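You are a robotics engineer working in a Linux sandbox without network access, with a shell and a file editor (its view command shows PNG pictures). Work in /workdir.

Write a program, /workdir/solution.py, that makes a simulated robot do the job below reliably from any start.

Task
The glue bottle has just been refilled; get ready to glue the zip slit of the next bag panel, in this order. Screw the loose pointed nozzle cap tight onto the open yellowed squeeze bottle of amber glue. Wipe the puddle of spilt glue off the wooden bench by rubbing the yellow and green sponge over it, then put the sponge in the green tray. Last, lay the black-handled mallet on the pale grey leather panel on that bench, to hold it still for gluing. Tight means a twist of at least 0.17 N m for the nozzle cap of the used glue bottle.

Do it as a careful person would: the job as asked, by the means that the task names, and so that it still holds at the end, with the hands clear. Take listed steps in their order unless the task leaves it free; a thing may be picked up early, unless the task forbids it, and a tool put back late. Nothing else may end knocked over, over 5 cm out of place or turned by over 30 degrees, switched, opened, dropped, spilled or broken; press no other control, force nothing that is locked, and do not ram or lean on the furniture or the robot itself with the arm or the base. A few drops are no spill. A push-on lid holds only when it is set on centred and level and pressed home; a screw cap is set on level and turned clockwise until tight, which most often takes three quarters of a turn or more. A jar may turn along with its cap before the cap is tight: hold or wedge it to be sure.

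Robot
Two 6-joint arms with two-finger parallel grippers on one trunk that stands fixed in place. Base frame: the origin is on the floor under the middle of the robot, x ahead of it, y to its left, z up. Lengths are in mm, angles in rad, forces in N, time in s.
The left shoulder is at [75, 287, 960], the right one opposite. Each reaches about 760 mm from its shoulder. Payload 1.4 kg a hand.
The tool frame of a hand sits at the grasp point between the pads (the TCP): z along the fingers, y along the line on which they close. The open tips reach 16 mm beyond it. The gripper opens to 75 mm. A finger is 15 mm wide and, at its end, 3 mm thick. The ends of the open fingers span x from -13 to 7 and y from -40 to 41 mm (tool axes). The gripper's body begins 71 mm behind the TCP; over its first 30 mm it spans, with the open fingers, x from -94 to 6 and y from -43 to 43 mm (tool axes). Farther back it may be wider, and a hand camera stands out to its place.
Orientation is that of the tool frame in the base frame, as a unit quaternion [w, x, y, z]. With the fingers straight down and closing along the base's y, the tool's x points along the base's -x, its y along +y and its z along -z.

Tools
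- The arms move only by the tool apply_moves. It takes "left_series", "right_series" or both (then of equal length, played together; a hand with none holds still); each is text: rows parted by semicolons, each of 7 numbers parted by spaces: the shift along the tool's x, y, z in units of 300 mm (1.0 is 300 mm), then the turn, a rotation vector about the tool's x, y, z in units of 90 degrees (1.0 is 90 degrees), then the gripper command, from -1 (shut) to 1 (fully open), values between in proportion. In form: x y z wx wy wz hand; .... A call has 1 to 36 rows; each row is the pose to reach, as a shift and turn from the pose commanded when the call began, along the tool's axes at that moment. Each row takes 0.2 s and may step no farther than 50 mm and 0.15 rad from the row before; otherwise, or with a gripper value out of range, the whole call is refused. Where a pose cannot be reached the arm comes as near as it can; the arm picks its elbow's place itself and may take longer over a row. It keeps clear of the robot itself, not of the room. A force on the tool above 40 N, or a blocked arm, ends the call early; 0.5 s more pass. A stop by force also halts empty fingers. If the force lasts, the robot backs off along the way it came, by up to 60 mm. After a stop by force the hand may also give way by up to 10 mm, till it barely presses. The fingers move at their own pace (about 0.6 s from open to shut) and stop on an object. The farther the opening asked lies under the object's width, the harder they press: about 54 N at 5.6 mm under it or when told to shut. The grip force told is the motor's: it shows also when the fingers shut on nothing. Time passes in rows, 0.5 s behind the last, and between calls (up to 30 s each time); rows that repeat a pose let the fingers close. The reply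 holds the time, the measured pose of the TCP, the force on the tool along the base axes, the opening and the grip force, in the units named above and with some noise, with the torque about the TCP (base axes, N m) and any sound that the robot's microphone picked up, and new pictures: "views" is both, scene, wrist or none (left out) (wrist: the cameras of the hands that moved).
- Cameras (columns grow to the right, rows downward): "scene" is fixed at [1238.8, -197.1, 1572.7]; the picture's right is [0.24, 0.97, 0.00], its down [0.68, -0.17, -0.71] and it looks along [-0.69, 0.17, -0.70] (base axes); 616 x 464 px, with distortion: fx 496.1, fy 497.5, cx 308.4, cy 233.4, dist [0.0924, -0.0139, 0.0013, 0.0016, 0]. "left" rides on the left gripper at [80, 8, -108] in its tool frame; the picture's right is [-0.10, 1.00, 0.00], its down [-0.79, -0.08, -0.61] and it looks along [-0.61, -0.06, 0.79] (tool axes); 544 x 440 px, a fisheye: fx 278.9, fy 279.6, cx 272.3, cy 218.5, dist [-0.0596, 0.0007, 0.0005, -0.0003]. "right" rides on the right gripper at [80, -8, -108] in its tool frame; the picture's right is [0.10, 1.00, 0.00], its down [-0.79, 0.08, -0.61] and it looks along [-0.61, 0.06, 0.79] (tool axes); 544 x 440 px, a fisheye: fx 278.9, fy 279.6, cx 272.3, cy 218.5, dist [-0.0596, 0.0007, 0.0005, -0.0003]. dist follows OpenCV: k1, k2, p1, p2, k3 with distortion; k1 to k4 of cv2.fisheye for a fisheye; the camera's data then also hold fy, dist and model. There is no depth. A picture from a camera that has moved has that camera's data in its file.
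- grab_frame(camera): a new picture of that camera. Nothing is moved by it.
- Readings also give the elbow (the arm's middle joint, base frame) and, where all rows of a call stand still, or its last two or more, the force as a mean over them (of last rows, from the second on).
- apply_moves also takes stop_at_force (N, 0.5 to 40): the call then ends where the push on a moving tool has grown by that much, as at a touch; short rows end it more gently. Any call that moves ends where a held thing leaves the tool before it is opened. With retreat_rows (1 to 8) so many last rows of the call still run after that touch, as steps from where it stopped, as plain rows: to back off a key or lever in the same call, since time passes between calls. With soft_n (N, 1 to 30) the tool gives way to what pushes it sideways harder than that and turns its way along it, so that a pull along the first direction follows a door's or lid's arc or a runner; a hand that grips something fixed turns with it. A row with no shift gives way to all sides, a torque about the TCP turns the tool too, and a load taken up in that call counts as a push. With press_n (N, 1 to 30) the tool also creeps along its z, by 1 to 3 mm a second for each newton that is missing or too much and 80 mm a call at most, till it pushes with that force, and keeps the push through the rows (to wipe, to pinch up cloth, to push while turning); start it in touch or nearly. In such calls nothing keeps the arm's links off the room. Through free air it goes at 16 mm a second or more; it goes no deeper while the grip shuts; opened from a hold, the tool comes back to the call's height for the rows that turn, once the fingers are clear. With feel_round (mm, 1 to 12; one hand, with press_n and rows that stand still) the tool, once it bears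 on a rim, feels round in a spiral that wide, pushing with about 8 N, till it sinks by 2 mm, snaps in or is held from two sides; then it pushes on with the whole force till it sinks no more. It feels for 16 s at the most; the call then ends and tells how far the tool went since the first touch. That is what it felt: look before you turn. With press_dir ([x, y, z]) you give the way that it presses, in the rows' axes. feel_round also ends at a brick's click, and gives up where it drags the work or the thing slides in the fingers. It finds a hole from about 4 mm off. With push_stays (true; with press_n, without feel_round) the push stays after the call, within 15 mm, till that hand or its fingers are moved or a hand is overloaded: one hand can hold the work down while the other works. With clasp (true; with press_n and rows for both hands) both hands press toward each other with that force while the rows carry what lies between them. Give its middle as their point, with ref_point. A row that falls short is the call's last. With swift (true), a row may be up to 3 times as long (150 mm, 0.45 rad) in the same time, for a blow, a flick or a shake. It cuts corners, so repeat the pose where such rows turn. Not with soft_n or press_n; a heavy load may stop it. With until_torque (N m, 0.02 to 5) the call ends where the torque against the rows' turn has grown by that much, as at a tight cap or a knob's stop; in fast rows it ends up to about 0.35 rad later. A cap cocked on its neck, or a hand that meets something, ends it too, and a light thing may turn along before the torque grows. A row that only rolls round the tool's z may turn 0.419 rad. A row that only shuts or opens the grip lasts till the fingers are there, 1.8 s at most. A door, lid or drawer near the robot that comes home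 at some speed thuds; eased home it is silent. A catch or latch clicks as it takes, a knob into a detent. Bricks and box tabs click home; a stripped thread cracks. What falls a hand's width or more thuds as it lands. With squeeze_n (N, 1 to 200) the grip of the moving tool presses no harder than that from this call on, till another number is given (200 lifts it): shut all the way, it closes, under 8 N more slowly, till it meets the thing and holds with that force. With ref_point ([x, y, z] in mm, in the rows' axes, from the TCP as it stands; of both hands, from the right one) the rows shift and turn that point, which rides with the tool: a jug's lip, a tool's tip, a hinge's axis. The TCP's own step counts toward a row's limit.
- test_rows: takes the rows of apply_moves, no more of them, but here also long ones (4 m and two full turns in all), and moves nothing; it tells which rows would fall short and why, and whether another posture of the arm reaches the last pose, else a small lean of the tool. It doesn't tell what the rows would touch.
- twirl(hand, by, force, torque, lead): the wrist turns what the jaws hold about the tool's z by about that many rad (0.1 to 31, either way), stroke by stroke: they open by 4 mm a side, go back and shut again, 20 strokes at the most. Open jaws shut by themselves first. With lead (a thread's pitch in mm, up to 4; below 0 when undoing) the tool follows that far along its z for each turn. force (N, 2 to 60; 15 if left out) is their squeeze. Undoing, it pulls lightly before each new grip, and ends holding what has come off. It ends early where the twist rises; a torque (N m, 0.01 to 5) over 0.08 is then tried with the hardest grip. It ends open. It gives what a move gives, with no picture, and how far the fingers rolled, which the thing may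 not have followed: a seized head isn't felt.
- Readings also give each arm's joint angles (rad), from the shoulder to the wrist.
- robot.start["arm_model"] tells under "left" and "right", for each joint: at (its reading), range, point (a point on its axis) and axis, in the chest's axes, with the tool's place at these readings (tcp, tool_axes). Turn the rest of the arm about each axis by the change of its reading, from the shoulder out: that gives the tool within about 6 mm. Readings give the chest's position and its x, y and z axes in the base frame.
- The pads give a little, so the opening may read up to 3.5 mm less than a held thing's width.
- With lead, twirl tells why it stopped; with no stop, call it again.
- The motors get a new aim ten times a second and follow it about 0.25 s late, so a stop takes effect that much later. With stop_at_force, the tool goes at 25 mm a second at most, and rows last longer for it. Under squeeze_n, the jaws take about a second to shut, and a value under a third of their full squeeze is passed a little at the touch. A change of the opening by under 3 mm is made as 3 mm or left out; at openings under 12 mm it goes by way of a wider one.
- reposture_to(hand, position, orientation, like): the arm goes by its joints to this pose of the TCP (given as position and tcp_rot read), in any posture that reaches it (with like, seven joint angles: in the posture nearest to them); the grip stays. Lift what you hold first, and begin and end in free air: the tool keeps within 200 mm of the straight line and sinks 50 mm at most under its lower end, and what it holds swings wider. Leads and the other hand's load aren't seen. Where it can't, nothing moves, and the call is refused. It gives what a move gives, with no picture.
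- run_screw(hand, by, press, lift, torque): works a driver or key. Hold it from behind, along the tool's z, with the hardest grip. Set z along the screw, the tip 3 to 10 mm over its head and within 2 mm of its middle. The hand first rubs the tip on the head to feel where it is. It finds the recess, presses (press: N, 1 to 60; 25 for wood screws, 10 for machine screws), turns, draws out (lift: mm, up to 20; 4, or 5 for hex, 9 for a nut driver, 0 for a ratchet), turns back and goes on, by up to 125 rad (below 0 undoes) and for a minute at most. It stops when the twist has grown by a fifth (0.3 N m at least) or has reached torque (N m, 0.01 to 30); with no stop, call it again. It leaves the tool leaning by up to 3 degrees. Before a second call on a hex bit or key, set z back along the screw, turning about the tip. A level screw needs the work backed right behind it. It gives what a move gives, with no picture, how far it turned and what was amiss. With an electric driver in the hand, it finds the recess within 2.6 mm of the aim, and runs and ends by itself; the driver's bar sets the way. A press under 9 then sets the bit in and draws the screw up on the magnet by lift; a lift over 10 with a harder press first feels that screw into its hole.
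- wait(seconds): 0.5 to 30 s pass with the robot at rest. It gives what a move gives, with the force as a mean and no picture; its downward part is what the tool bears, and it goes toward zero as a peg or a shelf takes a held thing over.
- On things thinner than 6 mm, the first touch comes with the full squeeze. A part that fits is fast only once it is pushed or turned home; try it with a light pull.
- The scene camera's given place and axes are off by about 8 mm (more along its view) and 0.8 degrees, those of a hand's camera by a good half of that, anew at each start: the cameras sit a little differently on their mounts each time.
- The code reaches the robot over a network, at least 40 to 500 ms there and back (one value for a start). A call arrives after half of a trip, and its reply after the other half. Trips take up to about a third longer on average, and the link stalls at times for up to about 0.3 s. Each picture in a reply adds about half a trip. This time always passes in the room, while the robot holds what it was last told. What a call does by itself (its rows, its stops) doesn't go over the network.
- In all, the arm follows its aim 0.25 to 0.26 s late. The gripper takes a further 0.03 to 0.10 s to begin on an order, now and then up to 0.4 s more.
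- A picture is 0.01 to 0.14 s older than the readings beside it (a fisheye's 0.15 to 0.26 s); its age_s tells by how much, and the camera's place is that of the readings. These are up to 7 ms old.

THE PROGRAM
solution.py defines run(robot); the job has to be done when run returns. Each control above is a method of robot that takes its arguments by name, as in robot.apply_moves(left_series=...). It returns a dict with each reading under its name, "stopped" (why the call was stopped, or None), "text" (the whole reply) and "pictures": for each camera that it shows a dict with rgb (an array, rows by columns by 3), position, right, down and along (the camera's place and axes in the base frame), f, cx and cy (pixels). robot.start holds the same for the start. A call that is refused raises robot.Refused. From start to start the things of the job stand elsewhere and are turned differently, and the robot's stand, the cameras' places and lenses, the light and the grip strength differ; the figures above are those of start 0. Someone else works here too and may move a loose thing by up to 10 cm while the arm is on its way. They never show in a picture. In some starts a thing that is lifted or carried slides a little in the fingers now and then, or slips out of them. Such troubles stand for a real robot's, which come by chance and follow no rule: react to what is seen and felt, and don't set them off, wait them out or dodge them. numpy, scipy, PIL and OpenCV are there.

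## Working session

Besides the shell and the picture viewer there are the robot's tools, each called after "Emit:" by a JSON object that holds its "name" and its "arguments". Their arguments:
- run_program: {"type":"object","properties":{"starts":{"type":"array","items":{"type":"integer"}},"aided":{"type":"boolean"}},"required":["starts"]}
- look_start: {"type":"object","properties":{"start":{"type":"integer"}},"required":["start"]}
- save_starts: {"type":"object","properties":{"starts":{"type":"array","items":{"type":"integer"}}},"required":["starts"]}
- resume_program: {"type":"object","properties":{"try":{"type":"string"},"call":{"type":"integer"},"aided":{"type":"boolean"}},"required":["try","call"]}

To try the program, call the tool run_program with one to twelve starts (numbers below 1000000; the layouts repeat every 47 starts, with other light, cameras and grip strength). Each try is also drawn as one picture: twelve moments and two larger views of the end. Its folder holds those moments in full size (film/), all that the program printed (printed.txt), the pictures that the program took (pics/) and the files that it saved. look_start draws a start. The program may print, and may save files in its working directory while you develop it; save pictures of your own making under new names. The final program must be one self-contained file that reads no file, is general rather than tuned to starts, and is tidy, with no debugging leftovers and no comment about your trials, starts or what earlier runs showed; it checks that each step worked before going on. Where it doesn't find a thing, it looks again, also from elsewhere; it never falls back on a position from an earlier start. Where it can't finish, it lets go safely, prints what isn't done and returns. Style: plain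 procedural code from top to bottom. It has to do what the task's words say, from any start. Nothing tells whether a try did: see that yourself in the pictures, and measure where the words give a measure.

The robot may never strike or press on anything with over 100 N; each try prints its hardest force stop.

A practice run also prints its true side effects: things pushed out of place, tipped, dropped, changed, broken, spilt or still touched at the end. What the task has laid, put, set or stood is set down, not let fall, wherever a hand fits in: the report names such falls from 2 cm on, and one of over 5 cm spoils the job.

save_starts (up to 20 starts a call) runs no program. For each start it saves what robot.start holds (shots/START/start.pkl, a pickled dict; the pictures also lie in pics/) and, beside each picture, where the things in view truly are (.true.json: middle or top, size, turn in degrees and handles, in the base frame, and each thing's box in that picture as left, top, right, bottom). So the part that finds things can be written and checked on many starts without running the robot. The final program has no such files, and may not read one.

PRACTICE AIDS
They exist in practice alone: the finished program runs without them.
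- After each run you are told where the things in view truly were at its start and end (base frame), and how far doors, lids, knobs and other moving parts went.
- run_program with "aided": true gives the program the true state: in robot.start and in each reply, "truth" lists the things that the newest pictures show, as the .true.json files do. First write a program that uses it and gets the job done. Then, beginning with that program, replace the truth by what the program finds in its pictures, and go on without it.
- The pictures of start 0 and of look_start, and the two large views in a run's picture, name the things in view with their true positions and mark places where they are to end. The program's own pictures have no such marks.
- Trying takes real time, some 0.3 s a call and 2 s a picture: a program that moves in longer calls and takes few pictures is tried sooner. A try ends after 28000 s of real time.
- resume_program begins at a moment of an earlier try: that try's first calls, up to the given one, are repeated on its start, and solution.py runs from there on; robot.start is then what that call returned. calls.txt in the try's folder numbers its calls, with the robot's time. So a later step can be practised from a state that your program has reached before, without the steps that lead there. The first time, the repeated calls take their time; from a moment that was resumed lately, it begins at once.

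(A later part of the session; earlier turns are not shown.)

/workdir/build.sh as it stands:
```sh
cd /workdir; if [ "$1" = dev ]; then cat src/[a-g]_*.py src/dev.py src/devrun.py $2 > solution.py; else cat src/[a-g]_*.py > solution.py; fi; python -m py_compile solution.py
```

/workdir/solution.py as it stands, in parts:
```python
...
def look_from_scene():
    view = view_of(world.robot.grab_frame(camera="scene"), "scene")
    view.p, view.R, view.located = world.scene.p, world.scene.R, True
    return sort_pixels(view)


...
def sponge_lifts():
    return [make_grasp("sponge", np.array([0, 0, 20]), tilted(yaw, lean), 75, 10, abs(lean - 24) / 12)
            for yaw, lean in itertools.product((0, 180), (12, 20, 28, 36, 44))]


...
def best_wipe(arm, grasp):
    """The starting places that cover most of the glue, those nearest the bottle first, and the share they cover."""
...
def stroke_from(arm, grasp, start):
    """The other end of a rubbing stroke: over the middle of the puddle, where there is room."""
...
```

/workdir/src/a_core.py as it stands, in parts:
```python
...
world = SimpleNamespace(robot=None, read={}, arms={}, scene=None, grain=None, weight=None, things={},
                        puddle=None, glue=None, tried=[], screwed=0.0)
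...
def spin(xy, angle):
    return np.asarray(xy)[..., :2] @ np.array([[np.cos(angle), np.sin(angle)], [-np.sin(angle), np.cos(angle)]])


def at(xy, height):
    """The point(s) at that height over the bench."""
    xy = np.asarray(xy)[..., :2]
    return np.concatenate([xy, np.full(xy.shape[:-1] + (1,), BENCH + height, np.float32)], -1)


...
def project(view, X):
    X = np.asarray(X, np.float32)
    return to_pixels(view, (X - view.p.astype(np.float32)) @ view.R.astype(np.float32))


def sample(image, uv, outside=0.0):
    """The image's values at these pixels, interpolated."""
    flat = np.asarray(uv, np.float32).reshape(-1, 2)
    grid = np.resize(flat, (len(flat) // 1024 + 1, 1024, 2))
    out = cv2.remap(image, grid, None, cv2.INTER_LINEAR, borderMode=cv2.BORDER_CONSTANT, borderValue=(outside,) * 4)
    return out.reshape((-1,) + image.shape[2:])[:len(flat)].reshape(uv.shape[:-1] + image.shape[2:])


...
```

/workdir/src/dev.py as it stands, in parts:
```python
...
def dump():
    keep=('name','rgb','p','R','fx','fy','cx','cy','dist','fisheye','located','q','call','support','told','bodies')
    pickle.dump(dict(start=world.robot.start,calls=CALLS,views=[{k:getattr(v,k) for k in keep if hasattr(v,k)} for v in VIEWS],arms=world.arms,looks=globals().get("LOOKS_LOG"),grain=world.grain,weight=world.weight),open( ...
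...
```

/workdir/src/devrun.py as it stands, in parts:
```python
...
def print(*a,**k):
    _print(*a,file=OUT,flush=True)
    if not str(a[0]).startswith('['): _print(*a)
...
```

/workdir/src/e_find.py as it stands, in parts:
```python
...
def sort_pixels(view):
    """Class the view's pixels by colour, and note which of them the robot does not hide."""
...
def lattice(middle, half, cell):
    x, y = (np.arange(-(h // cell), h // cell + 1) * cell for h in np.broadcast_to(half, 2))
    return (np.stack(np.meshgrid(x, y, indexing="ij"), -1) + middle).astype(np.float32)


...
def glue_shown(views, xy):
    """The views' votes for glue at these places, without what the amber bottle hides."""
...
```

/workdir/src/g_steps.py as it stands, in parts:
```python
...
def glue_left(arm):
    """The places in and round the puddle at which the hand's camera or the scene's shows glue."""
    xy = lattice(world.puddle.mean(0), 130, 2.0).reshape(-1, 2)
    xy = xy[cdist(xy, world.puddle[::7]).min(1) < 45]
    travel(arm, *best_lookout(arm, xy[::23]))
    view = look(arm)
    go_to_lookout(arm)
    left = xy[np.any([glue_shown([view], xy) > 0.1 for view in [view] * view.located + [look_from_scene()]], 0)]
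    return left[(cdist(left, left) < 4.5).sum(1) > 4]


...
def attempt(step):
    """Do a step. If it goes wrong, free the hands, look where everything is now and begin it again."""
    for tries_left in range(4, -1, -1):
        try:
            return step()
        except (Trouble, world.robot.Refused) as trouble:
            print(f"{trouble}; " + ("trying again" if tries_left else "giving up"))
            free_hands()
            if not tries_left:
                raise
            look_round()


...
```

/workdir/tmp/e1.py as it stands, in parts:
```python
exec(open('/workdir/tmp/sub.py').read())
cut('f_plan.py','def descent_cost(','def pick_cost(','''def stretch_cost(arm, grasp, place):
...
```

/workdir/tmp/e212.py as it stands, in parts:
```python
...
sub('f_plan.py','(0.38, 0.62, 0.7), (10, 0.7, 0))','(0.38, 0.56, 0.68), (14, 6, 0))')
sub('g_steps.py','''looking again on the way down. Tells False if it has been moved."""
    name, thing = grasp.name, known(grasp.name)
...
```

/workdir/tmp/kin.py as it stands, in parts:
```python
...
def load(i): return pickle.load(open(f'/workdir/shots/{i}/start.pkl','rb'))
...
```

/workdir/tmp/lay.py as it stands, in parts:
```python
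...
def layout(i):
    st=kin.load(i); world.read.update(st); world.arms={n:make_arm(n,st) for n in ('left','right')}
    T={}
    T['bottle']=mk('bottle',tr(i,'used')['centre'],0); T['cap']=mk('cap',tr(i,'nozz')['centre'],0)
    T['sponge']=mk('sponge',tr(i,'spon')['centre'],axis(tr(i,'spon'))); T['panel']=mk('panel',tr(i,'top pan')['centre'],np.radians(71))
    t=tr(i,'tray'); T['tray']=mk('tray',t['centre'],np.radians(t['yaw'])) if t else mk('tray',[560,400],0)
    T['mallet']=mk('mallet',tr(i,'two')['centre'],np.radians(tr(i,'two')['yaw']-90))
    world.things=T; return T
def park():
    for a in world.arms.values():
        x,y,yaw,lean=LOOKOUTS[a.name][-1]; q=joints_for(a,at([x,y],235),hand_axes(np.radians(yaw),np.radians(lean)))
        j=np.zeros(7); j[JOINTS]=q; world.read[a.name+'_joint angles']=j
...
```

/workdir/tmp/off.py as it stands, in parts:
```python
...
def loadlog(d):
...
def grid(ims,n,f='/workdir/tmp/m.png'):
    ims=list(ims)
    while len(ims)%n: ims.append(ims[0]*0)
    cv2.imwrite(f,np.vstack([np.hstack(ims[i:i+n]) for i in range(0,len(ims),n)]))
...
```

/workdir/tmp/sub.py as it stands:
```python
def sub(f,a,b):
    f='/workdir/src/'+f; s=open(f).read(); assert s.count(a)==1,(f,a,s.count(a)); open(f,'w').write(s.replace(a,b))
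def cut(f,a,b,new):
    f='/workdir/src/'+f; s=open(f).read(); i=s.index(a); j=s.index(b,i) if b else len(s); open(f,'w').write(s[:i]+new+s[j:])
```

```bash
cd /workdir && cat > tmp/t211.py <<'EOF'
import pickle,glob,sys,numpy as np
from scipy.spatial.transform import Rotation as Rot
from types import SimpleNamespace
np.set_printoptions(precision=1,suppress=True,linewidth=200)
for f in sorted(glob.glob('/workdir/runs/0[4-6]*/log.pkl')):
    try: L=pickle.load(open(f,'rb'))
    except Exception as e: continue
    C=L['calls']; out=[]
    for i,(n,k,o) in enumerate(C):
        if n=='apply_moves' and 'right_series' in k and k.get('squeeze_n')==200 and k['right_series'].split(';')[0].split()[-1].startswith('-1') and 9<o['right_opening']<34 and i+1<len(C):
            n2,k2,o2=C[i+1]
            if 'right_series' not in k2: continue
            rows=np.array([r.split() for r in k2['right_series'].split(';')],float)
            w,x,y,z=o['right_tcp_rot']; R=Rot.from_quat([x,y,z,w]).as_matrix()
            d=R@rows[-1,:3]*300
            if d[2]<20: continue
            res='ok'
            for j in range(i+1,min(i+9,len(C))):
                t=C[j][2].get('stopped')
                if t and 'left the tool' in t: res='SLIP call+%d %s dz %.0f op %.1f'%(j-i,t[11:17],C[j][2]['right_position'][2]-o['right_position'][2],C[j][2]['right_opening']); break
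            out.append('  [%d] op %.1f->%.1f F %.0f lean %.0f roll %.0f rows %d %s'%(i,o['right_opening'],o2['right_opening'],o['right_gripper_force'],np.degrees(np.arccos(-R[2,2])),np.degrees(np.arcsin(R[2,1])),len(rows),res))
    for s in out: print(f.split('/')[-2],s,flush=True)
    del L,C
EOF
python tmp/t211.py > tmp/lifts.txt; wc -l tmp/lifts.txt; awk '{print $1}' tmp/lifts.txt | uniq -c | wc -l; cat tmp/lifts.txt | cut -c1-110
```

```text
105 tmp/lifts.txt
91
044_start299   [263] op 13.5->13.5 F 57 lean 42 roll 2 rows 9 ok
044_start315   [256] op 13.3->13.3 F 56 lean 35 roll -15 rows 9 ok
044_start318   [269] op 13.4->13.4 F 52 lean 42 roll -0 rows 8 ok
044_start319   [317] op 13.1->13.1 F 58 lean 43 roll -13 rows 8 ok
044_start340   [339] op 13.0->13.0 F 53 lean 43 roll -15 rows 9 ok
044_start343   [303] op 30.4->30.4 F 54 lean 49 roll -7 rows 8 ok
045_start323   [256] op 13.6->13.6 F 51 lean 36 roll -3 rows 8 ok
045_start324   [276] op 13.5->13.5 F 59 lean 36 roll 3 rows 9 ok
045_start325   [276] op 30.6->30.6 F 60 lean 43 roll -4 rows 9 ok
045_start326   [257] op 13.4->13.4 F 59 lean 36 roll -2 rows 8 ok
045_start327   [305] op 13.7->13.7 F 50 lean 34 roll -1 rows 8 ok
045_start390   [321] op 30.6->30.6 F 54 lean 49 roll -7 rows 9 ok
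046_start297   [306] op 30.4->30.4 F 59 lean 33 roll -3 rows 9 ok
046_start299   [282] op 13.5->13.5 F 58 lean 42 roll 2 rows 8 ok
046_start299   [326] op 13.5->13.5 F 58 lean 42 roll 3 rows 8 ok
046_start307   [301] op 30.2->30.2 F 52 lean 36 roll 12 rows 9 ok
046_start315   [265] op 12.9->12.9 F 56 lean 35 roll -15 rows 8 ok
046_start323   [278] op 13.6->13.6 F 51 lean 36 roll -2 rows 9 ok
046_start323   [322] op 13.4->13.4 F 51 lean 36 roll -2 rows 9 ok
046_start325   [287] op 30.6->30.6 F 60 lean 43 roll -4 rows 9 ok
047_start471   [258] op 13.6->13.6 F 53 lean 35 roll 1 rows 9 ok
047_start472   [262] op 30.1->30.1 F 54 lean 47 roll 15 rows 9 ok
047_start473   [264] op 13.5->13.5 F 56 lean 46 roll 2 rows 9 ok
047_start475   [288] op 30.5->30.5 F 51 lean 39 roll 0 rows 9 ok
047_start476   [323] op 30.4->30.4 F 58 lean 46 roll 0 rows 8 ok
048_start477   [257] op 30.4->30.4 F 60 lean 32 roll 2 rows 8 ok
048_start478   [245] op 13.0->13.0 F 56 lean 39 roll -11 rows 9 ok
048_start479   [309] op 13.4->13.4 F 60 lean 45 roll 2 rows 9 ok
048_start480   [317] op 30.2->30.2 F 56 lean 36 roll 14 rows 9 ok
048_start482   [266] op 13.3->13.3 F 61 lean 41 roll -6 rows 9 ok
048_start521   [354] op 30.4->30.4 F 51 lean 39 roll -3 rows 9 ok
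049_start483   [257] op 13.1->13.0 F 58 lean 36 roll -11 rows 9 ok
049_start490   [307] op 13.3->13.3 F 57 lean 46 roll -3 rows 10 ok
049_start491   [290] op 13.5->13.5 F 56 lean 48 roll -1 rows 9 ok
049_start492   [320] op 13.0->13.0 F 59 lean 42 roll -13 rows 10 ok
051_start470   [295] op 30.4->30.4 F 54 lean 46 roll -14 rows 9 ok
051_start486   [244] op 13.5->13.5 F 52 lean 29 roll -1 rows 8 ok
051_start488   [263] op 30.7->30.7 F 50 lean 39 roll 1 rows 9 ok
051_start498   [317] op 13.1->0.0 F 54 lean 44 roll -12 rows 9 SLIP call+1 row 8  dz 78 op 0.0
051_start498   [353] op 13.1->13.1 F 53 lean 44 roll -13 rows 9 SLIP call+2 row 26 dz 168 op 0.0
051_start499   [305] op 13.5->13.5 F 51 lean 46 roll 1 rows 9 ok
051_start662   [308] op 30.5->30.5 F 51 lean 39 roll -3 rows 9 ok
052_start307   [31] op 30.2->30.2 F 52 lean 36 roll 12 rows 10 ok
052_start313   [27] op 12.9->0.0 F 59 lean 37 roll -13 rows 10 SLIP call+1 row 10 dz 92 op 0.0
052_start313   [64] op 12.9->12.9 F 59 lean 37 roll -13 rows 10 ok
052_start316   [27] op 13.4->13.4 F 60 lean 47 roll -0 rows 10 ok
052_start319   [27] op 13.3->13.3 F 58 lean 43 roll -13 rows 9 ok
052_start472   [27] op 30.1->30.1 F 54 lean 47 roll 15 rows 10 ok
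052_start498   [48] op 13.4->13.4 F 54 lean 49 roll -12 rows 9 ok
053_start707   [321] op 30.4->30.4 F 55 lean 46 roll 2 rows 10 ok
053_start711   [437] op 30.6->30.6 F 58 lean 47 roll 1 rows 9 ok
053_start715   [311] op 30.5->30.5 F 55 lean 47 roll -0 rows 9 ok
053_start718   [288] op 13.6->13.3 F 58 lean 45 roll -0 rows 9 ok
053_start727   [317] op 30.5->30.5 F 59 lean 41 roll 1 rows 9 ok
053_start733   [327] op 30.5->30.5 F 54 lean 34 roll 2 rows 8 ok
054_start713   [286] op 13.5->13.5 F 55 lean 44 roll 2 rows 9 ok
054_start714   [308] op 13.7->13.7 F 60 lean 45 roll 2 rows 10 ok
054_start728   [334] op 30.5->30.5 F 57 lean 45 roll -2 rows 8 ok
054_start731   [269] op 13.6->13.6 F 50 lean 48 roll -1 rows 9 ok
054_start732   [344] op 30.5->0.0 F 59 lean 44 roll -4 rows 8 SLIP call+1 row 8  dz 78 op 0.0
054_start732   [402] op 30.5->30.5 F 58 lean 45 roll -4 rows 8 ok
054_start745   [290] op 13.4->13.4 F 54 lean 50 roll -3 rows 10 ok
055_start705   [320] op 30.4->30.4 F 54 lean 44 roll -0 rows 10 ok
055_start719   [348] op 30.6->30.6 F 54 lean 49 roll -7 rows 10 ok
055_start734   [365] op 13.5->13.5 F 51 lean 46 roll 0 rows 10 SLIP call+6 row 4  dz 83 op 0.0
055_start734   [443] op 30.4->0.0 F 51 lean 46 roll 1 rows 9 SLIP call+1 row 8  dz 76 op 0.0
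055_start734   [482] op 30.4->30.4 F 51 lean 46 roll 1 rows 9 ok
055_start736   [291] op 13.6->13.6 F 59 lean 48 roll 2 rows 9 ok
055_start738   [289] op 13.4->13.4 F 56 lean 49 roll -2 rows 9 ok
055_start742   [355] op 13.4->13.4 F 58 lean 46 roll 1 rows 8 ok
056_start734   [48] op 13.5->13.5 F 51 lean 46 roll 0 rows 10 ok
056_start752   [48] op 30.4->30.4 F 54 lean 44 roll 1 rows 10 ok
056_start779   [49] op 30.8->30.4 F 59 lean 45 roll -4 rows 9 ok
056_start783   [49] op 13.7->13.3 F 59 lean 48 roll 2 rows 9 ok
056_start785   [48] op 13.6->13.6 F 56 lean 49 roll -2 rows 9 ok
056_start792   [48] op 13.5->13.4 F 54 lean 49 roll -2 rows 10 ok
058_start1001   [385] op 30.8->30.4 F 54 lean 49 roll -7 rows 10 ok
058_start801   [306] op 30.6->30.6 F 54 lean 46 roll 1 rows 9 ok
058_start802   [259] op 13.4->13.4 F 56 lean 46 roll 2 rows 10 ok
058_start802   [307] op 13.4->13.4 F 56 lean 46 roll 2 rows 10 ok
058_start802   [355] op 13.4->13.4 F 56 lean 46 roll 2 rows 10 ok
058_start802   [403] op 13.4->13.4 F 56 lean 46 roll 2 rows 9 ok
058_start802   [451] op 13.4->13.4 F 56 lean 46 roll 2 rows 10 ok
058_start803   [284] op 30.5->30.5 F 51 lean 39 roll -3 rows 9 ok
058_start804   [274] op 30.7->30.4 F 51 lean 38 roll 0 rows 10 ok
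058_start805   [340] op 30.4->30.4 F 58 lean 47 roll 0 rows 9 ok
061_start1001   [331] op 30.6->30.4 F 54 lean 49 roll -7 rows 10 ok
061_start802   [258] op 13.4->13.4 F 56 lean 46 roll 2 rows 10 ok
061_start806   [242] op 30.4->30.4 F 60 lean 32 roll 2 rows 9 ok
061_start807   [284] op 13.6->13.6 F 55 lean 45 roll 2 rows 9 ok
061_start808   [300] op 13.7->13.7 F 61 lean 45 roll 1 rows 10 ok
061_start822   [326] op 30.4->30.4 F 58 lean 40 roll -2 rows 8 ok
063_start1001   [327] op 30.6->30.4 F 54 lean 45 roll -2 rows 9 ok
063_start809   [332] op 30.6->30.4 F 54 lean 47 roll -0 rows 10 ok
063_start825   [260] op 13.7->13.7 F 50 lean 49 roll -1 rows 9 ok
063_start828   [356] op 13.5->13.5 F 51 lean 45 roll 0 rows 10 ok
063_start837   [328] op 13.3->13.3 F 57 lean 48 roll 2 rows 9 ok
063_start839   [292] op 30.7->30.5 F 54 lean 39 roll 0 rows 9 ok
064_start1001   [53] op 13.6->0.0 F 54 lean 46 roll -7 rows 9 SLIP call+1 row 8  dz 76 op 0.0
064_start1001   [90] op 30.6->0.0 F 54 lean 45 roll -2 rows 9 SLIP call+1 row 8  dz 79 op 0.0
064_start1001   [127] op 30.6->30.6 F 54 lean 45 roll -3 rows 9 ok
064_start1013   [27] op 13.7->13.7 F 50 lean 48 roll -2 rows 9 ok
064_start1025   [49] op 13.5->0.0 F 57 lean 48 roll 2 rows 9 SLIP call+1 row 7  dz 63 op 0.0
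064_start1025   [86] op 13.5->13.5 F 57 lean 48 roll 2 rows 9 ok
064_start1057   [69] op 30.4->30.4 F 58 lean 45 roll -1 rows 9 ok
```

```bash
cd /workdir && cat > tmp/e2.py <<'EOF'
exec(open('/workdir/tmp/sub.py').read())
sub('g_steps.py','for tries_left in range(4, -1, -1):','for tries_left in range(7, -1, -1):')
EOF
python tmp/e2.py && sh build.sh && python tmp/lint.py; awk 'length>120' solution.py | wc -l; md5sum solution.py
cat > tmp/ends.py <<'EOF'
import sys,glob,cv2,numpy as np
ims=[]
for d in sorted(glob.glob('/workdir/runs/%s_start*'%sys.argv[1])):
    f=sorted(glob.glob(d+'/film/*.png'))[-1]; im=cv2.imread(f)
    cv2.putText(im,d.split('start')[-1],(8,24),0,0.8,(0,255,255),2); ims.append(cv2.resize(im,(616,464)))
while len(ims)%3: ims.append(np.zeros_like(ims[0]))
cv2.imwrite('/workdir/tmp/ends.png',np.vstack([np.hstack(ims[i:i+3]) for i in range(0,len(ims),3)]))
EOF
python tmp/ends.py 065
```

```text
attrs never read set()
0
137031a2098d93f8c36d4d182b495a63  solution.py
```

View /workdir/tmp/ends.png

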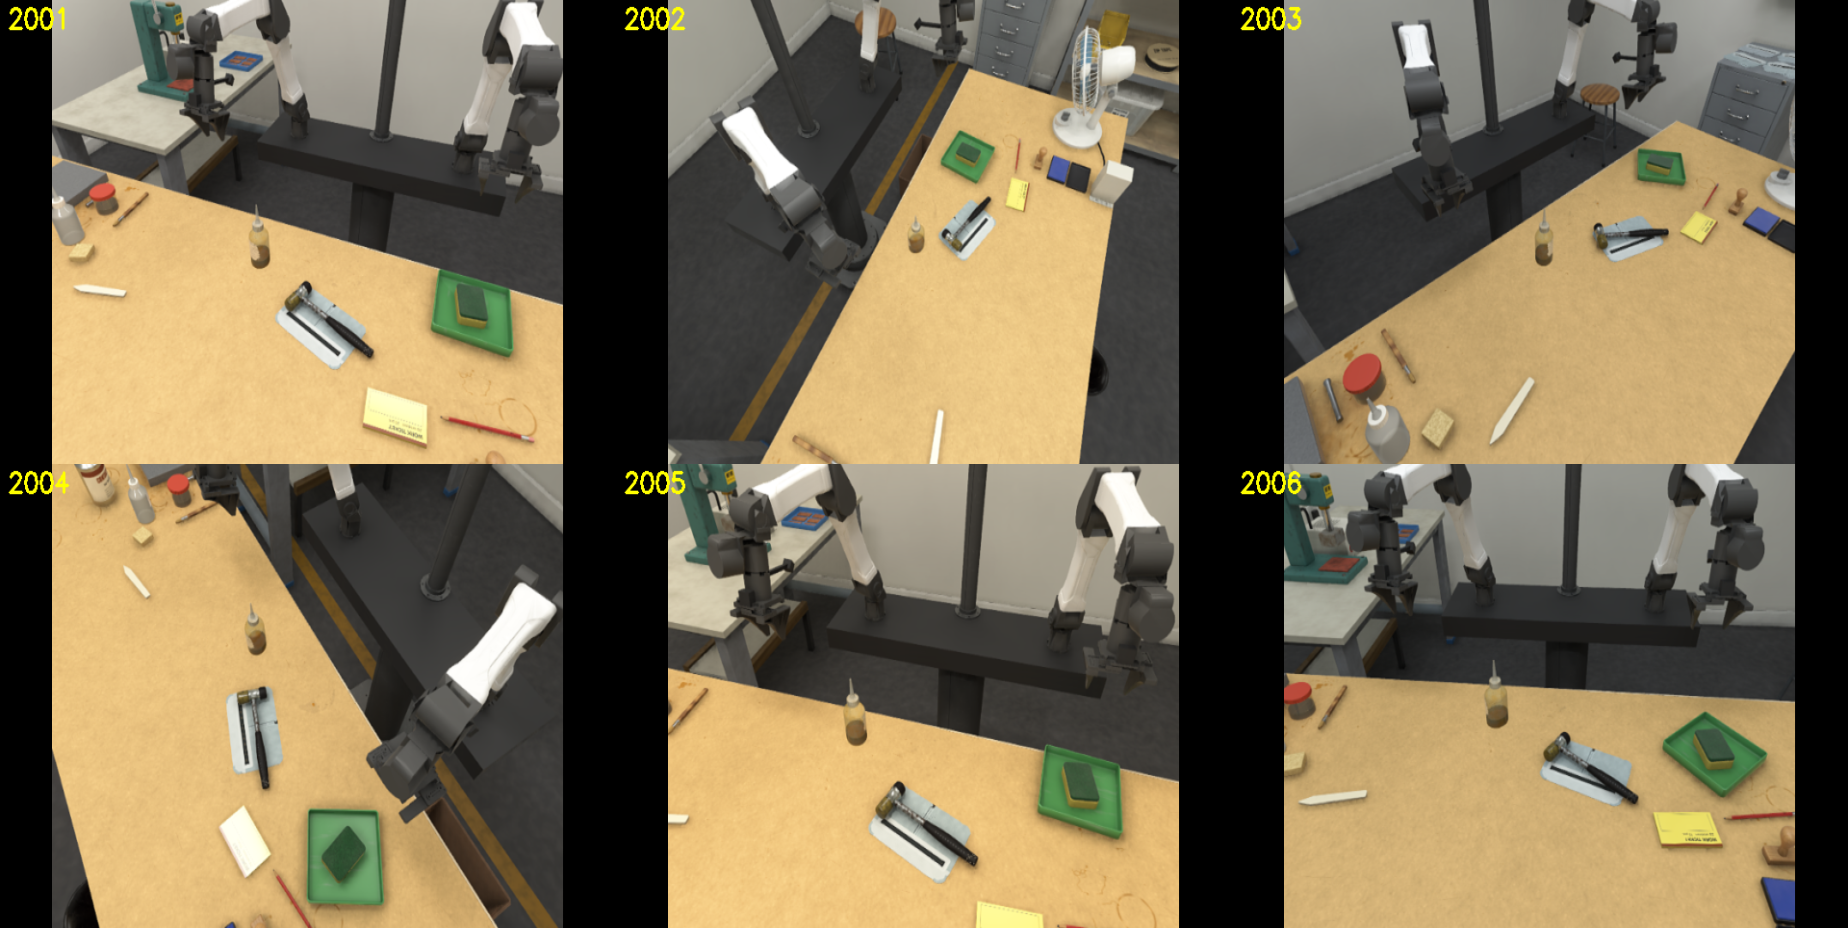

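```bash
cd /workdir && python - <<'EOF'
import glob,cv2,numpy as np
F=sorted(glob.glob('runs/065_start2004/film/*.png'))
a,b=cv2.imread(F[0]),cv2.imread(F[-1]); print(a.shape)
h,w=a.shape[:2]; cx,cy=int(315/616*w),int((705-464)/464*h)
P=sorted(glob.glob('runs/065_start2004/pics/*left*.png')); print(len(P),P[-8:])
cv2.imwrite('tmp/m.png',np.hstack([cv2.resize(i[cy-60:cy+60,cx-60:cx+60],None,fx=4,fy=4,interpolation=cv2.INTER_CUBIC) for i in (a,b)]))
EOF
```

```text
(400, 640, 3)
17 ['runs/065_start2004/pics/206_left.png', 'runs/065_start2004/pics/211_left.png', 'runs/065_start2004/pics/215_left.png', 'runs/065_start2004/pics/227_left.png', 'runs/065_start2004/pics/273_left.png', 'runs/065_start2004/pics/277_left.png', 'runs/065_start2004/pics/288_left.png', 'runs/065_start2004/pics/291_left.png']
```

View /workdir/tmp/m.png

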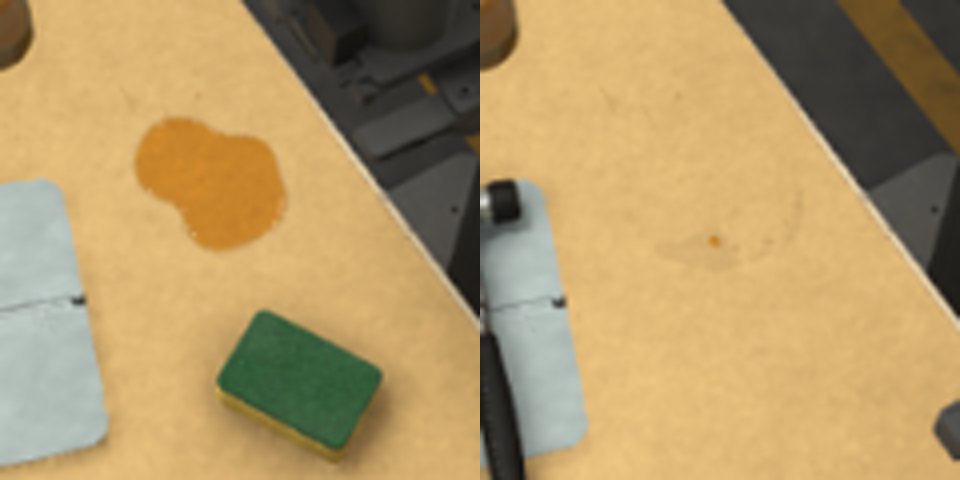

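```bash
cd /workdir && ls runs/065_start2004/pics | tr '\n' ' ' | sed 's/[0-9]*_[a-z]*.json //g'; cat tmp/t103.py
```

```text
000_left.png 000_right.png 000_scene.png 002_left.png 005_left.png 007_left.png 010_left.png 012_left.png 015_right.png 017_right.png 020_right.png 024_right.png 025_scene.png 028_right.png 029_scene.png 038_right.png 044_right.png 045_scene.png 048_right.png 087_right.png 099_left.png 100_scene.png 104_left.png 105_scene.png 116_right.png 117_scene.png 203_left.png 204_scene.png 206_left.png 208_scene.png 211_left.png 212_scene.png 215_left.png 216_scene.png 227_left.png 228_scene.png 273_left.png 275_scene.png 277_left.png 278_scene.png 288_left.png 289_scene.png 291_left.png 294_right.png 295_scene.png 298_right.png 299_scene.png 312_right.png 313_scene.png 323_right.png 324_scene.png exec(open('/workdir/tmp/off.py').read())
import re
ims=[]
for d in sorted(sum([glob.glob('/workdir/runs/'+a+'*') for a in sys.argv[1:]],[])):
    d=d.split('/')[-1]; t=open('/workdir/runs/'+d+'/out.txt').read()
    ms=re.findall(r'\[(\d+)\] glue_left +-> (\S+)',t)
    if not ms: continue
    L=loadlog(d); m=re.findall(r'panelP\(\[([^\]]*)\] (-?\d+)',t)[0]; mid=np.array(m[0].split(),float)+spin([-78,175],np.radians(float(m[1])))
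    print(d,[r for c,r in ms]); g=lattice(mid,110,1.0)
    for c,r in ms[1:]:
        c=int(c); vs=[[v for v in L['V'] if v.name=='left' and v.call<=c][-1],L['by'][c]]
        for v in vs:
            im=sample(v.rgb[:,:,::-1].copy(),project(v,at(g,0)))[::-1,::-1].copy(); cv2.putText(im,d[9:]+' '+r,(2,12),0,0.4,(255,255,255),1); ims.append(cv2.resize(im,(190,190)))
grid(ims,8)
```

```bash
cd /workdir && python - <<'EOF'
import cv2,numpy as np
a=cv2.imread('runs/065_start2004/pics/273_left.png'); b=cv2.imread('runs/065_start2004/pics/275_scene.png')
cv2.imwrite('tmp/m.png',np.hstack([cv2.resize(a,(816,660),interpolation=cv2.INTER_CUBIC),cv2.resize(b,(876,660),interpolation=cv2.INTER_CUBIC)]))
EOF
```

```text
(no output)
```

View /workdir/tmp/m.png

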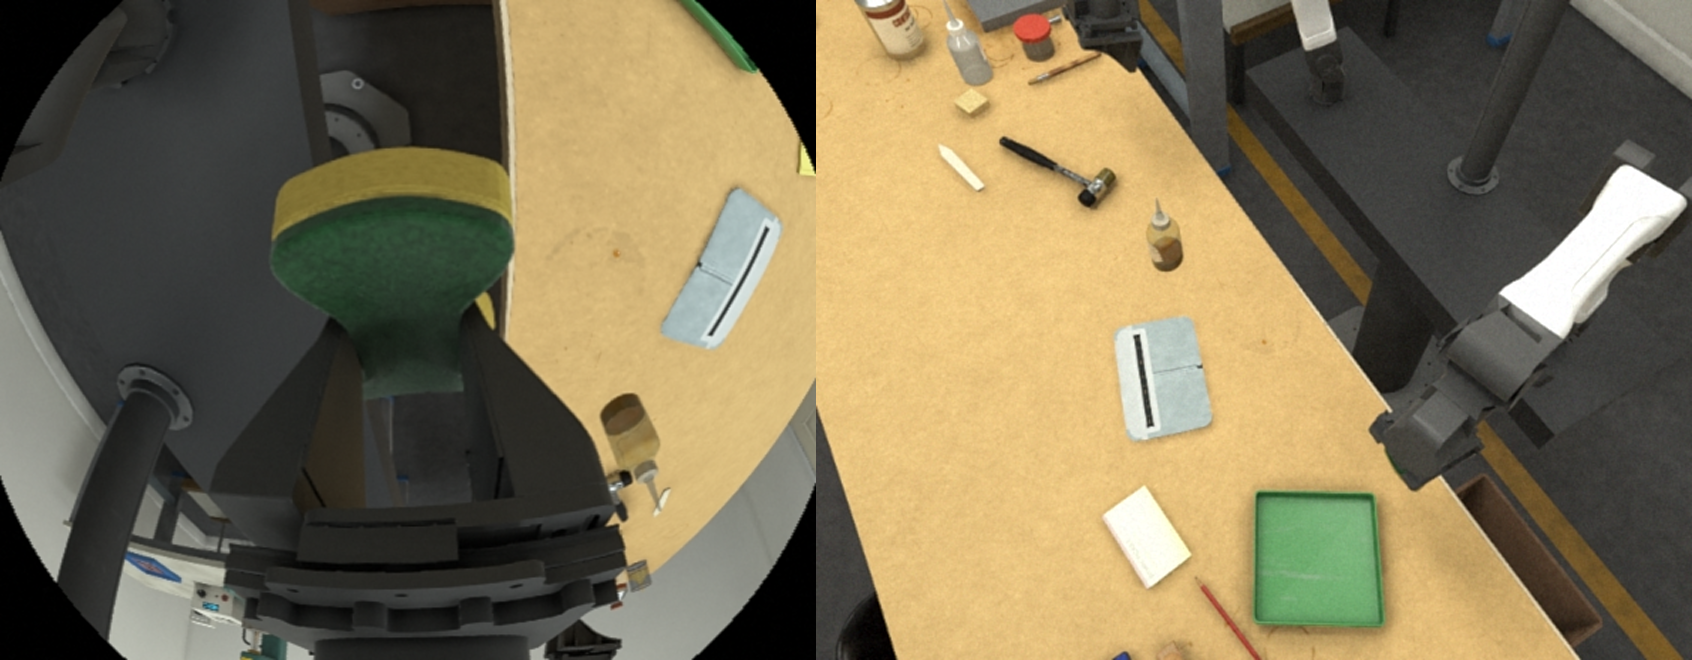

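```bash
cd /workdir && cat > tmp/t212.py <<'EOF'
exec(open('/workdir/tmp/off.py').read())
import re
ims=[]; keep=[]
for d in sorted(sum([glob.glob('/workdir/runs/'+a+'*') for a in sys.argv[1:]],[])):
    d=d.split('/')[-1]; t=open('/workdir/runs/'+d+'/out.txt').read()
    ms=re.findall(r'\[(\d+)\] glue_left +-> (\S+)',t)
    if not ms: continue
    L=loadlog(d); m=re.findall(r'panelP\(\[([^\]]*)\] (-?\d+)',t)[0]; mid=np.array(m[0].split(),float)+spin([-78,175],np.radians(float(m[1])))
    print(d,[r for c,r in ms]); g=lattice(mid,90,1.0); row=[]
    for c,r in ms:
        v=[v for v in L['V'] if v.name=='left' and v.call<=int(c)][-1]
        row.append((r,sample(v.rgb[:,:,::-1].copy(),project(v,at(g,0)))[::-1,::-1].copy()))
    keep.append((d,row))
    im=row[-1][1].astype(float); med=np.median(im.reshape(-1,3),0)
    e=np.clip(128+(im/med-1)*700,0,255).astype(np.uint8); cv2.putText(e,d[9:]+' n%d'%(len(ms)-1),(2,12),0,0.4,(255,255,255),1); ims.append(e)
pickle.dump(keep,open('/workdir/tmp/glue_ends.pkl','wb'))
grid(ims,8)
EOF
python tmp/t212.py 053 054 055 058 061 063
```

```text
053_start707 ['arr2034', 'arr143', '[]']
053_start711 ['arr2189', 'arr103', '[]']
053_start715 ['arr1984', 'arr82', '[]']
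053_start718 ['arr1962', 'arr66', '[]']
053_start727 ['arr1994', '[]']
053_start733 ['arr2262', 'arr110', '[]']
054_start713 ['arr2128', 'arr23', '[]']
054_start714 ['arr2021', 'arr129', '[]']
054_start728 ['arr2073', 'arr183', '[]']
054_start731 ['arr2106', 'arr159', '[]']
054_start732 ['arr2079', 'arr119', '[]']
054_start745 ['arr1986', 'arr235', '[]']
055_start705 ['arr2065', 'arr170', '[]']
055_start719 ['arr2160', 'arr6', '[]']
055_start734 ['arr1998', 'arr82', '[]']
055_start736 ['arr2080', 'arr160', '[]']
055_start738 ['arr2102', 'arr26', '[]']
055_start742 ['arr2167', 'arr72', '[]']
058_start1001 ['arr1669', 'arr93', '[]']
058_start801 ['arr1908', 'arr106', '[]']
058_start802 ['arr1903', 'arr157', '[]']
058_start803 ['arr1914', '[]']
058_start804 ['arr1633', '[]']
058_start805 ['arr1927', 'arr77', '[]']
061_start1001 ['arr1636', 'arr81', '[]']
061_start802 ['arr1936', 'arr110', '[]']
061_start806 ['arr1068', '[]']
061_start807 ['arr1964', 'arr106', '[]']
061_start808 ['arr1874', 'arr103', '[]']
061_start822 ['arr1561', 'arr56', '[]']
063_start1001 ['arr1587', 'arr66', '[]']
063_start809 ['arr1784', 'arr84', '[]']
063_start825 ['arr1676', 'arr91', '[]']
063_start828 ['arr1588', '[]']
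063_start837 ['arr1785', 'arr18', '[]']
063_start839 ['arr1801', 'arr110', '[]']
```

View /workdir/tmp/m.png

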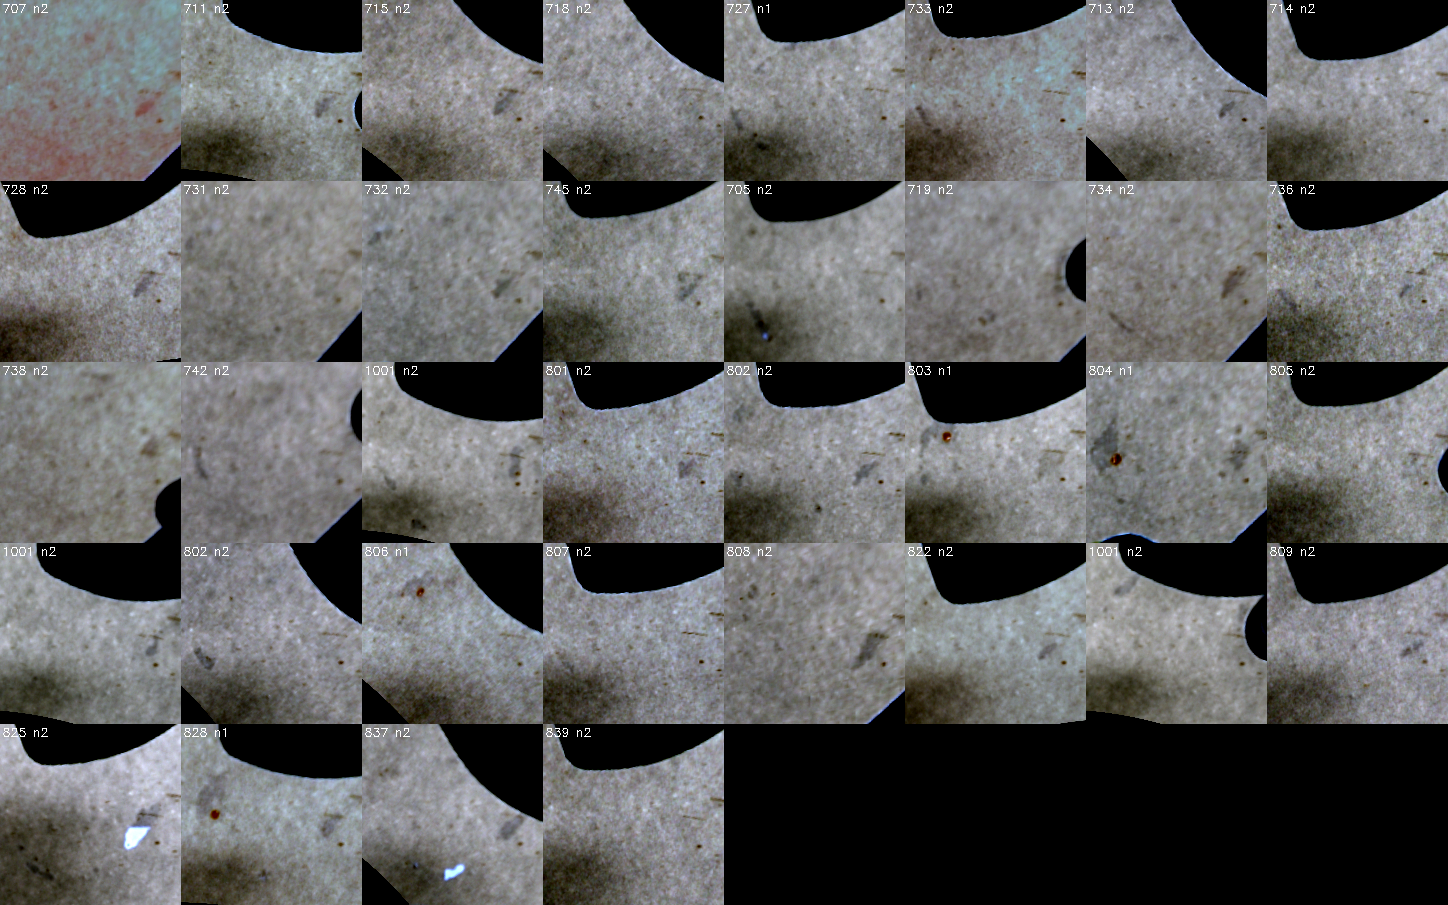

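```bash
cd /workdir && cat tmp/off.py | sed -n 8,30p; cat > tmp/t213.py <<'EOF'
exec(open('/workdir/tmp/off.py').read())
import re
for d in sorted(sum([glob.glob('/workdir/runs/'+a+'*') for a in sys.argv[1:]],[])):
    d=d.split('/')[-1]; t=open('/workdir/runs/'+d+'/out.txt').read()
    ms=re.findall(r'\[(\d+)\] glue_left +-> (\S+)',t)
    if not ms: continue
    L=loadlog(d); m=re.findall(r'panelP\(\[([^\]]*)\] (-?\d+)',t)[0]; mid=np.array(m[0].split(),float)+spin([-78,175],np.radians(float(m[1])))
    world.arms=L['arms']
    b=re.findall(r'shift_off_puddle.*P\(\[([^\]]*)\]',t)[-1]
    world.things={'bottle':SimpleNamespace(xy=np.array(b.split(),float))}
    xy=lattice(mid,100,2.0).reshape(-1,2); xy=xy[np.linalg.norm(xy-mid,axis=1)<98]; c=int(ms[-1][0]); s=''
    for v in ([v for v in L['V'] if v.name=='left' and v.call<=c][-1],L['by'][c]):
        sort_pixels(v); g=glue_shown([v],xy); l=xy[g>0.1]
        s+=' | %s max %.2f n %d %s'%(v.name,g.max(),len(l),(l-mid).round().astype(int).tolist()[:6])
    print(d,s,flush=True)
EOF
python tmp/t213.py 053 054 055 058 061 063
```

```text
        w=make_view(pic,v['name'])
        for k in v:
            if k!='rgb': setattr(w,k,v[k])
        V.append(w)
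    L['V']=V; L['by']={v.call:v for v in V if v.call>0 and hasattr(v,'bodies')}; L['scene']=[v for v in V if v.name=='scene'][0]
    return L
def ring(xy,r,h,n=60):
    a=np.linspace(0,2*np.pi,n); return at(np.asarray(xy)+r*np.c_[np.cos(a),np.sin(a)],h)
def crop(v,X,half,size=450,curves=(),gain=1):
    c=project(v,np.array(X,float)); s=size/(2*half)
    M=np.array([[s,0,size/2-s*c[0]],[0,s,size/2-s*c[1]]],np.float32)
    im=cv2.warpAffine(v.rgb[:,:,::-1].copy(),M,(size,size),flags=cv2.INTER_CUBIC)
    if gain!=1: im=np.clip((im.astype(np.float32)-np.median(im,(0,1)))*gain+128,0,255).astype(np.uint8)
    for cu in curves:
        for u in project(v,cu)@M[:,:2].T+M[:,2]: cv2.circle(im,(int(u[0]*8),int(u[1]*8)),8,(255,0,0),-1,cv2.LINE_AA,3)
    cv2.putText(im,f'{v.name} {v.call}',(4,14),0,0.5,(0,0,255),1)
    return im
def grid(ims,n,f='/workdir/tmp/m.png'):
    ims=list(ims)
    while len(ims)%n: ims.append(ims[0]*0)
    cv2.imwrite(f,np.vstack([np.hstack(ims[i:i+n]) for i in range(0,len(ims),n)]))
def truth(L,name):
    return [t for t in L['start']['truth'] if t['name'].startswith(name) and 'centre' in t][0]
053_start707  | left max -0.92 n 0 [] | scene max -0.85 n 0 []
053_start711  | left max 0.00 n 0 [] | scene max 0.00 n 0 []
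053_start715  | left max -0.95 n 0 [] | scene max -0.90 n 0 []
053_start718  | left max 0.00 n 0 [] | scene max -0.89 n 0 []
053_start727  | left max 0.00 n 0 [] | scene max -0.90 n 0 []
053_start733  | left max 0.00 n 0 [] | scene max 0.00 n 0 []
054_start713  | left max 0.00 n 0 [] | scene max -0.84 n 0 []
054_start714  | left max 0.00 n 0 [] | scene max -0.81 n 0 []
054_start728  | left max 0.00 n 0 [] | scene max -0.90 n 0 []
054_start731  | left max 0.00 n 0 [] | scene max -0.86 n 0 []
054_start732  | left max 0.00 n 0 [] | scene max -0.85 n 0 []
054_start745  | left max 0.00 n 0 [] | scene max -0.89 n 0 []
055_start705  | left max 0.00 n 0 [] | scene max -0.87 n 0 []
055_start719  | left max 0.00 n 0 [] | scene max 0.00 n 0 []
055_start734  | left max 0.00 n 0 [] | scene max -0.80 n 0 []
055_start736  | left max 0.00 n 0 [] | scene max -0.88 n 0 []
055_start738  | left max 0.00 n 0 [] | scene max 0.00 n 0 []
055_start742  | left max 0.00 n 0 [] | scene max 0.00 n 0 []
058_start1001  | left max 0.00 n 0 [] | scene max 0.00 n 0 []
058_start801  | left max 0.00 n 0 [] | scene max -0.84 n 0 []
058_start802  | left max 0.00 n 0 [] | scene max -0.84 n 0 []
058_start803  | left max 0.78 n 1 [[16, 50]] | scene max -0.85 n 0 []
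058_start804  | left max 0.50 n 1 [[-6, 58]] | scene max 0.81 n 3 [[-10, 60], [-10, 62], [-8, 62]]
058_start805  | left max 0.00 n 0 [] | scene max 0.00 n 0 []
061_start1001  | left max 0.00 n 0 [] | scene max 0.00 n 0 []
061_start802  | left max 0.00 n 0 [] | scene max -0.84 n 0 []
061_start806  | left max 0.00 n 0 [] | scene max -0.89 n 0 []
061_start807  | left max 0.00 n 0 [] | scene max -0.81 n 0 []
061_start808  | left max -0.91 n 0 [] | scene max -0.88 n 0 []
061_start822  | left max 0.00 n 0 [] | scene max -0.86 n 0 []
063_start1001  | left max 0.00 n 0 [] | scene max 0.00 n 0 []
063_start809  | left max 0.00 n 0 [] | scene max -0.86 n 0 []
063_start825  | left max 0.00 n 0 [] | scene max 0.00 n 0 []
063_start828  | left max 0.96 n 4 [[-2, 56], [-2, 58], [0, 56], [0, 58]] | scene max -0.83 n 0 []
063_start837  | left max 0.00 n 0 [] | scene max -0.87 n 0 []
063_start839  | left max 0.00 n 0 [] | scene max -0.87 n 0 []
```

```bash
cd /workdir && cat > tmp/e3.py <<'EOF'
exec(open('/workdir/tmp/sub.py').read())
sub('g_steps.py','''    left = xy[np.any([glue_shown([view], xy) > 0.1 for view in [view] * view.located + [look_from_scene()]], 0)]
    return left[(cdist(left, left) < 4.5).sum(1) > 4]
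''','''    return xy[np.any([glue_shown([view], xy) > 0.1 for view in [view] * view.located + [look_from_scene()]], 0)]
''')
EOF
python tmp/e3.py && cat > tmp/t214.py <<'EOF'
exec(open('/workdir/tmp/lay.py').read())
for i in (0,5,30):
    T=layout(i); T['cap'].xy=T['bottle'].xy; T['cap'].base=106; park(); arm=world.arms['left']; T.pop('sponge')
    mid=T['panel'].xy+spin([-78,175],T['panel'].yaw)
    world.puddle=lattice(mid,40,2.0).reshape(-1,2)
    for n in (1,2,4):
        world.glue=(mid+np.array([[0,50],[2,50],[0,52],[2,52]])[:n]).astype(np.float32)
        g=sponge_lifts()[2]; s,share=best_wipe(arm,g); e=stroke_from(arm,g,s[0])
        print(i,n,[(p.xy-mid).round() for p in s],round(share,2),(e.xy-mid).round())
EOF
python tmp/t214.py; sh build.sh && python tmp/lint.py; awk 'length>120' solution.py | wc -l; md5sum solution.py
```

```text
0 1 [array([-13.,  57.])] 1.0 [ -1. -12.]
0 2 [array([-8., 55.])] 1.0 [  4. -14.]
0 4 [array([-8., 56.])] 1.0 [  4. -13.]
5 1 [array([-13.,  58.])] 1.0 [ -1. -11.]
5 2 [array([-7., 55.])] 1.0 [  5. -14.]
5 4 [array([-7., 56.])] 1.0 [  5. -13.]
30 1 [array([-12.,  59.])] 1.0 [  0. -10.]
30 2 [array([-7., 56.])] 1.0 [  5. -13.]
30 4 [array([-7., 57.])] 1.0 [  5. -12.]
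attrs never read set()
0
843a71d483a73b27cec89da469df8641  solution.py
```

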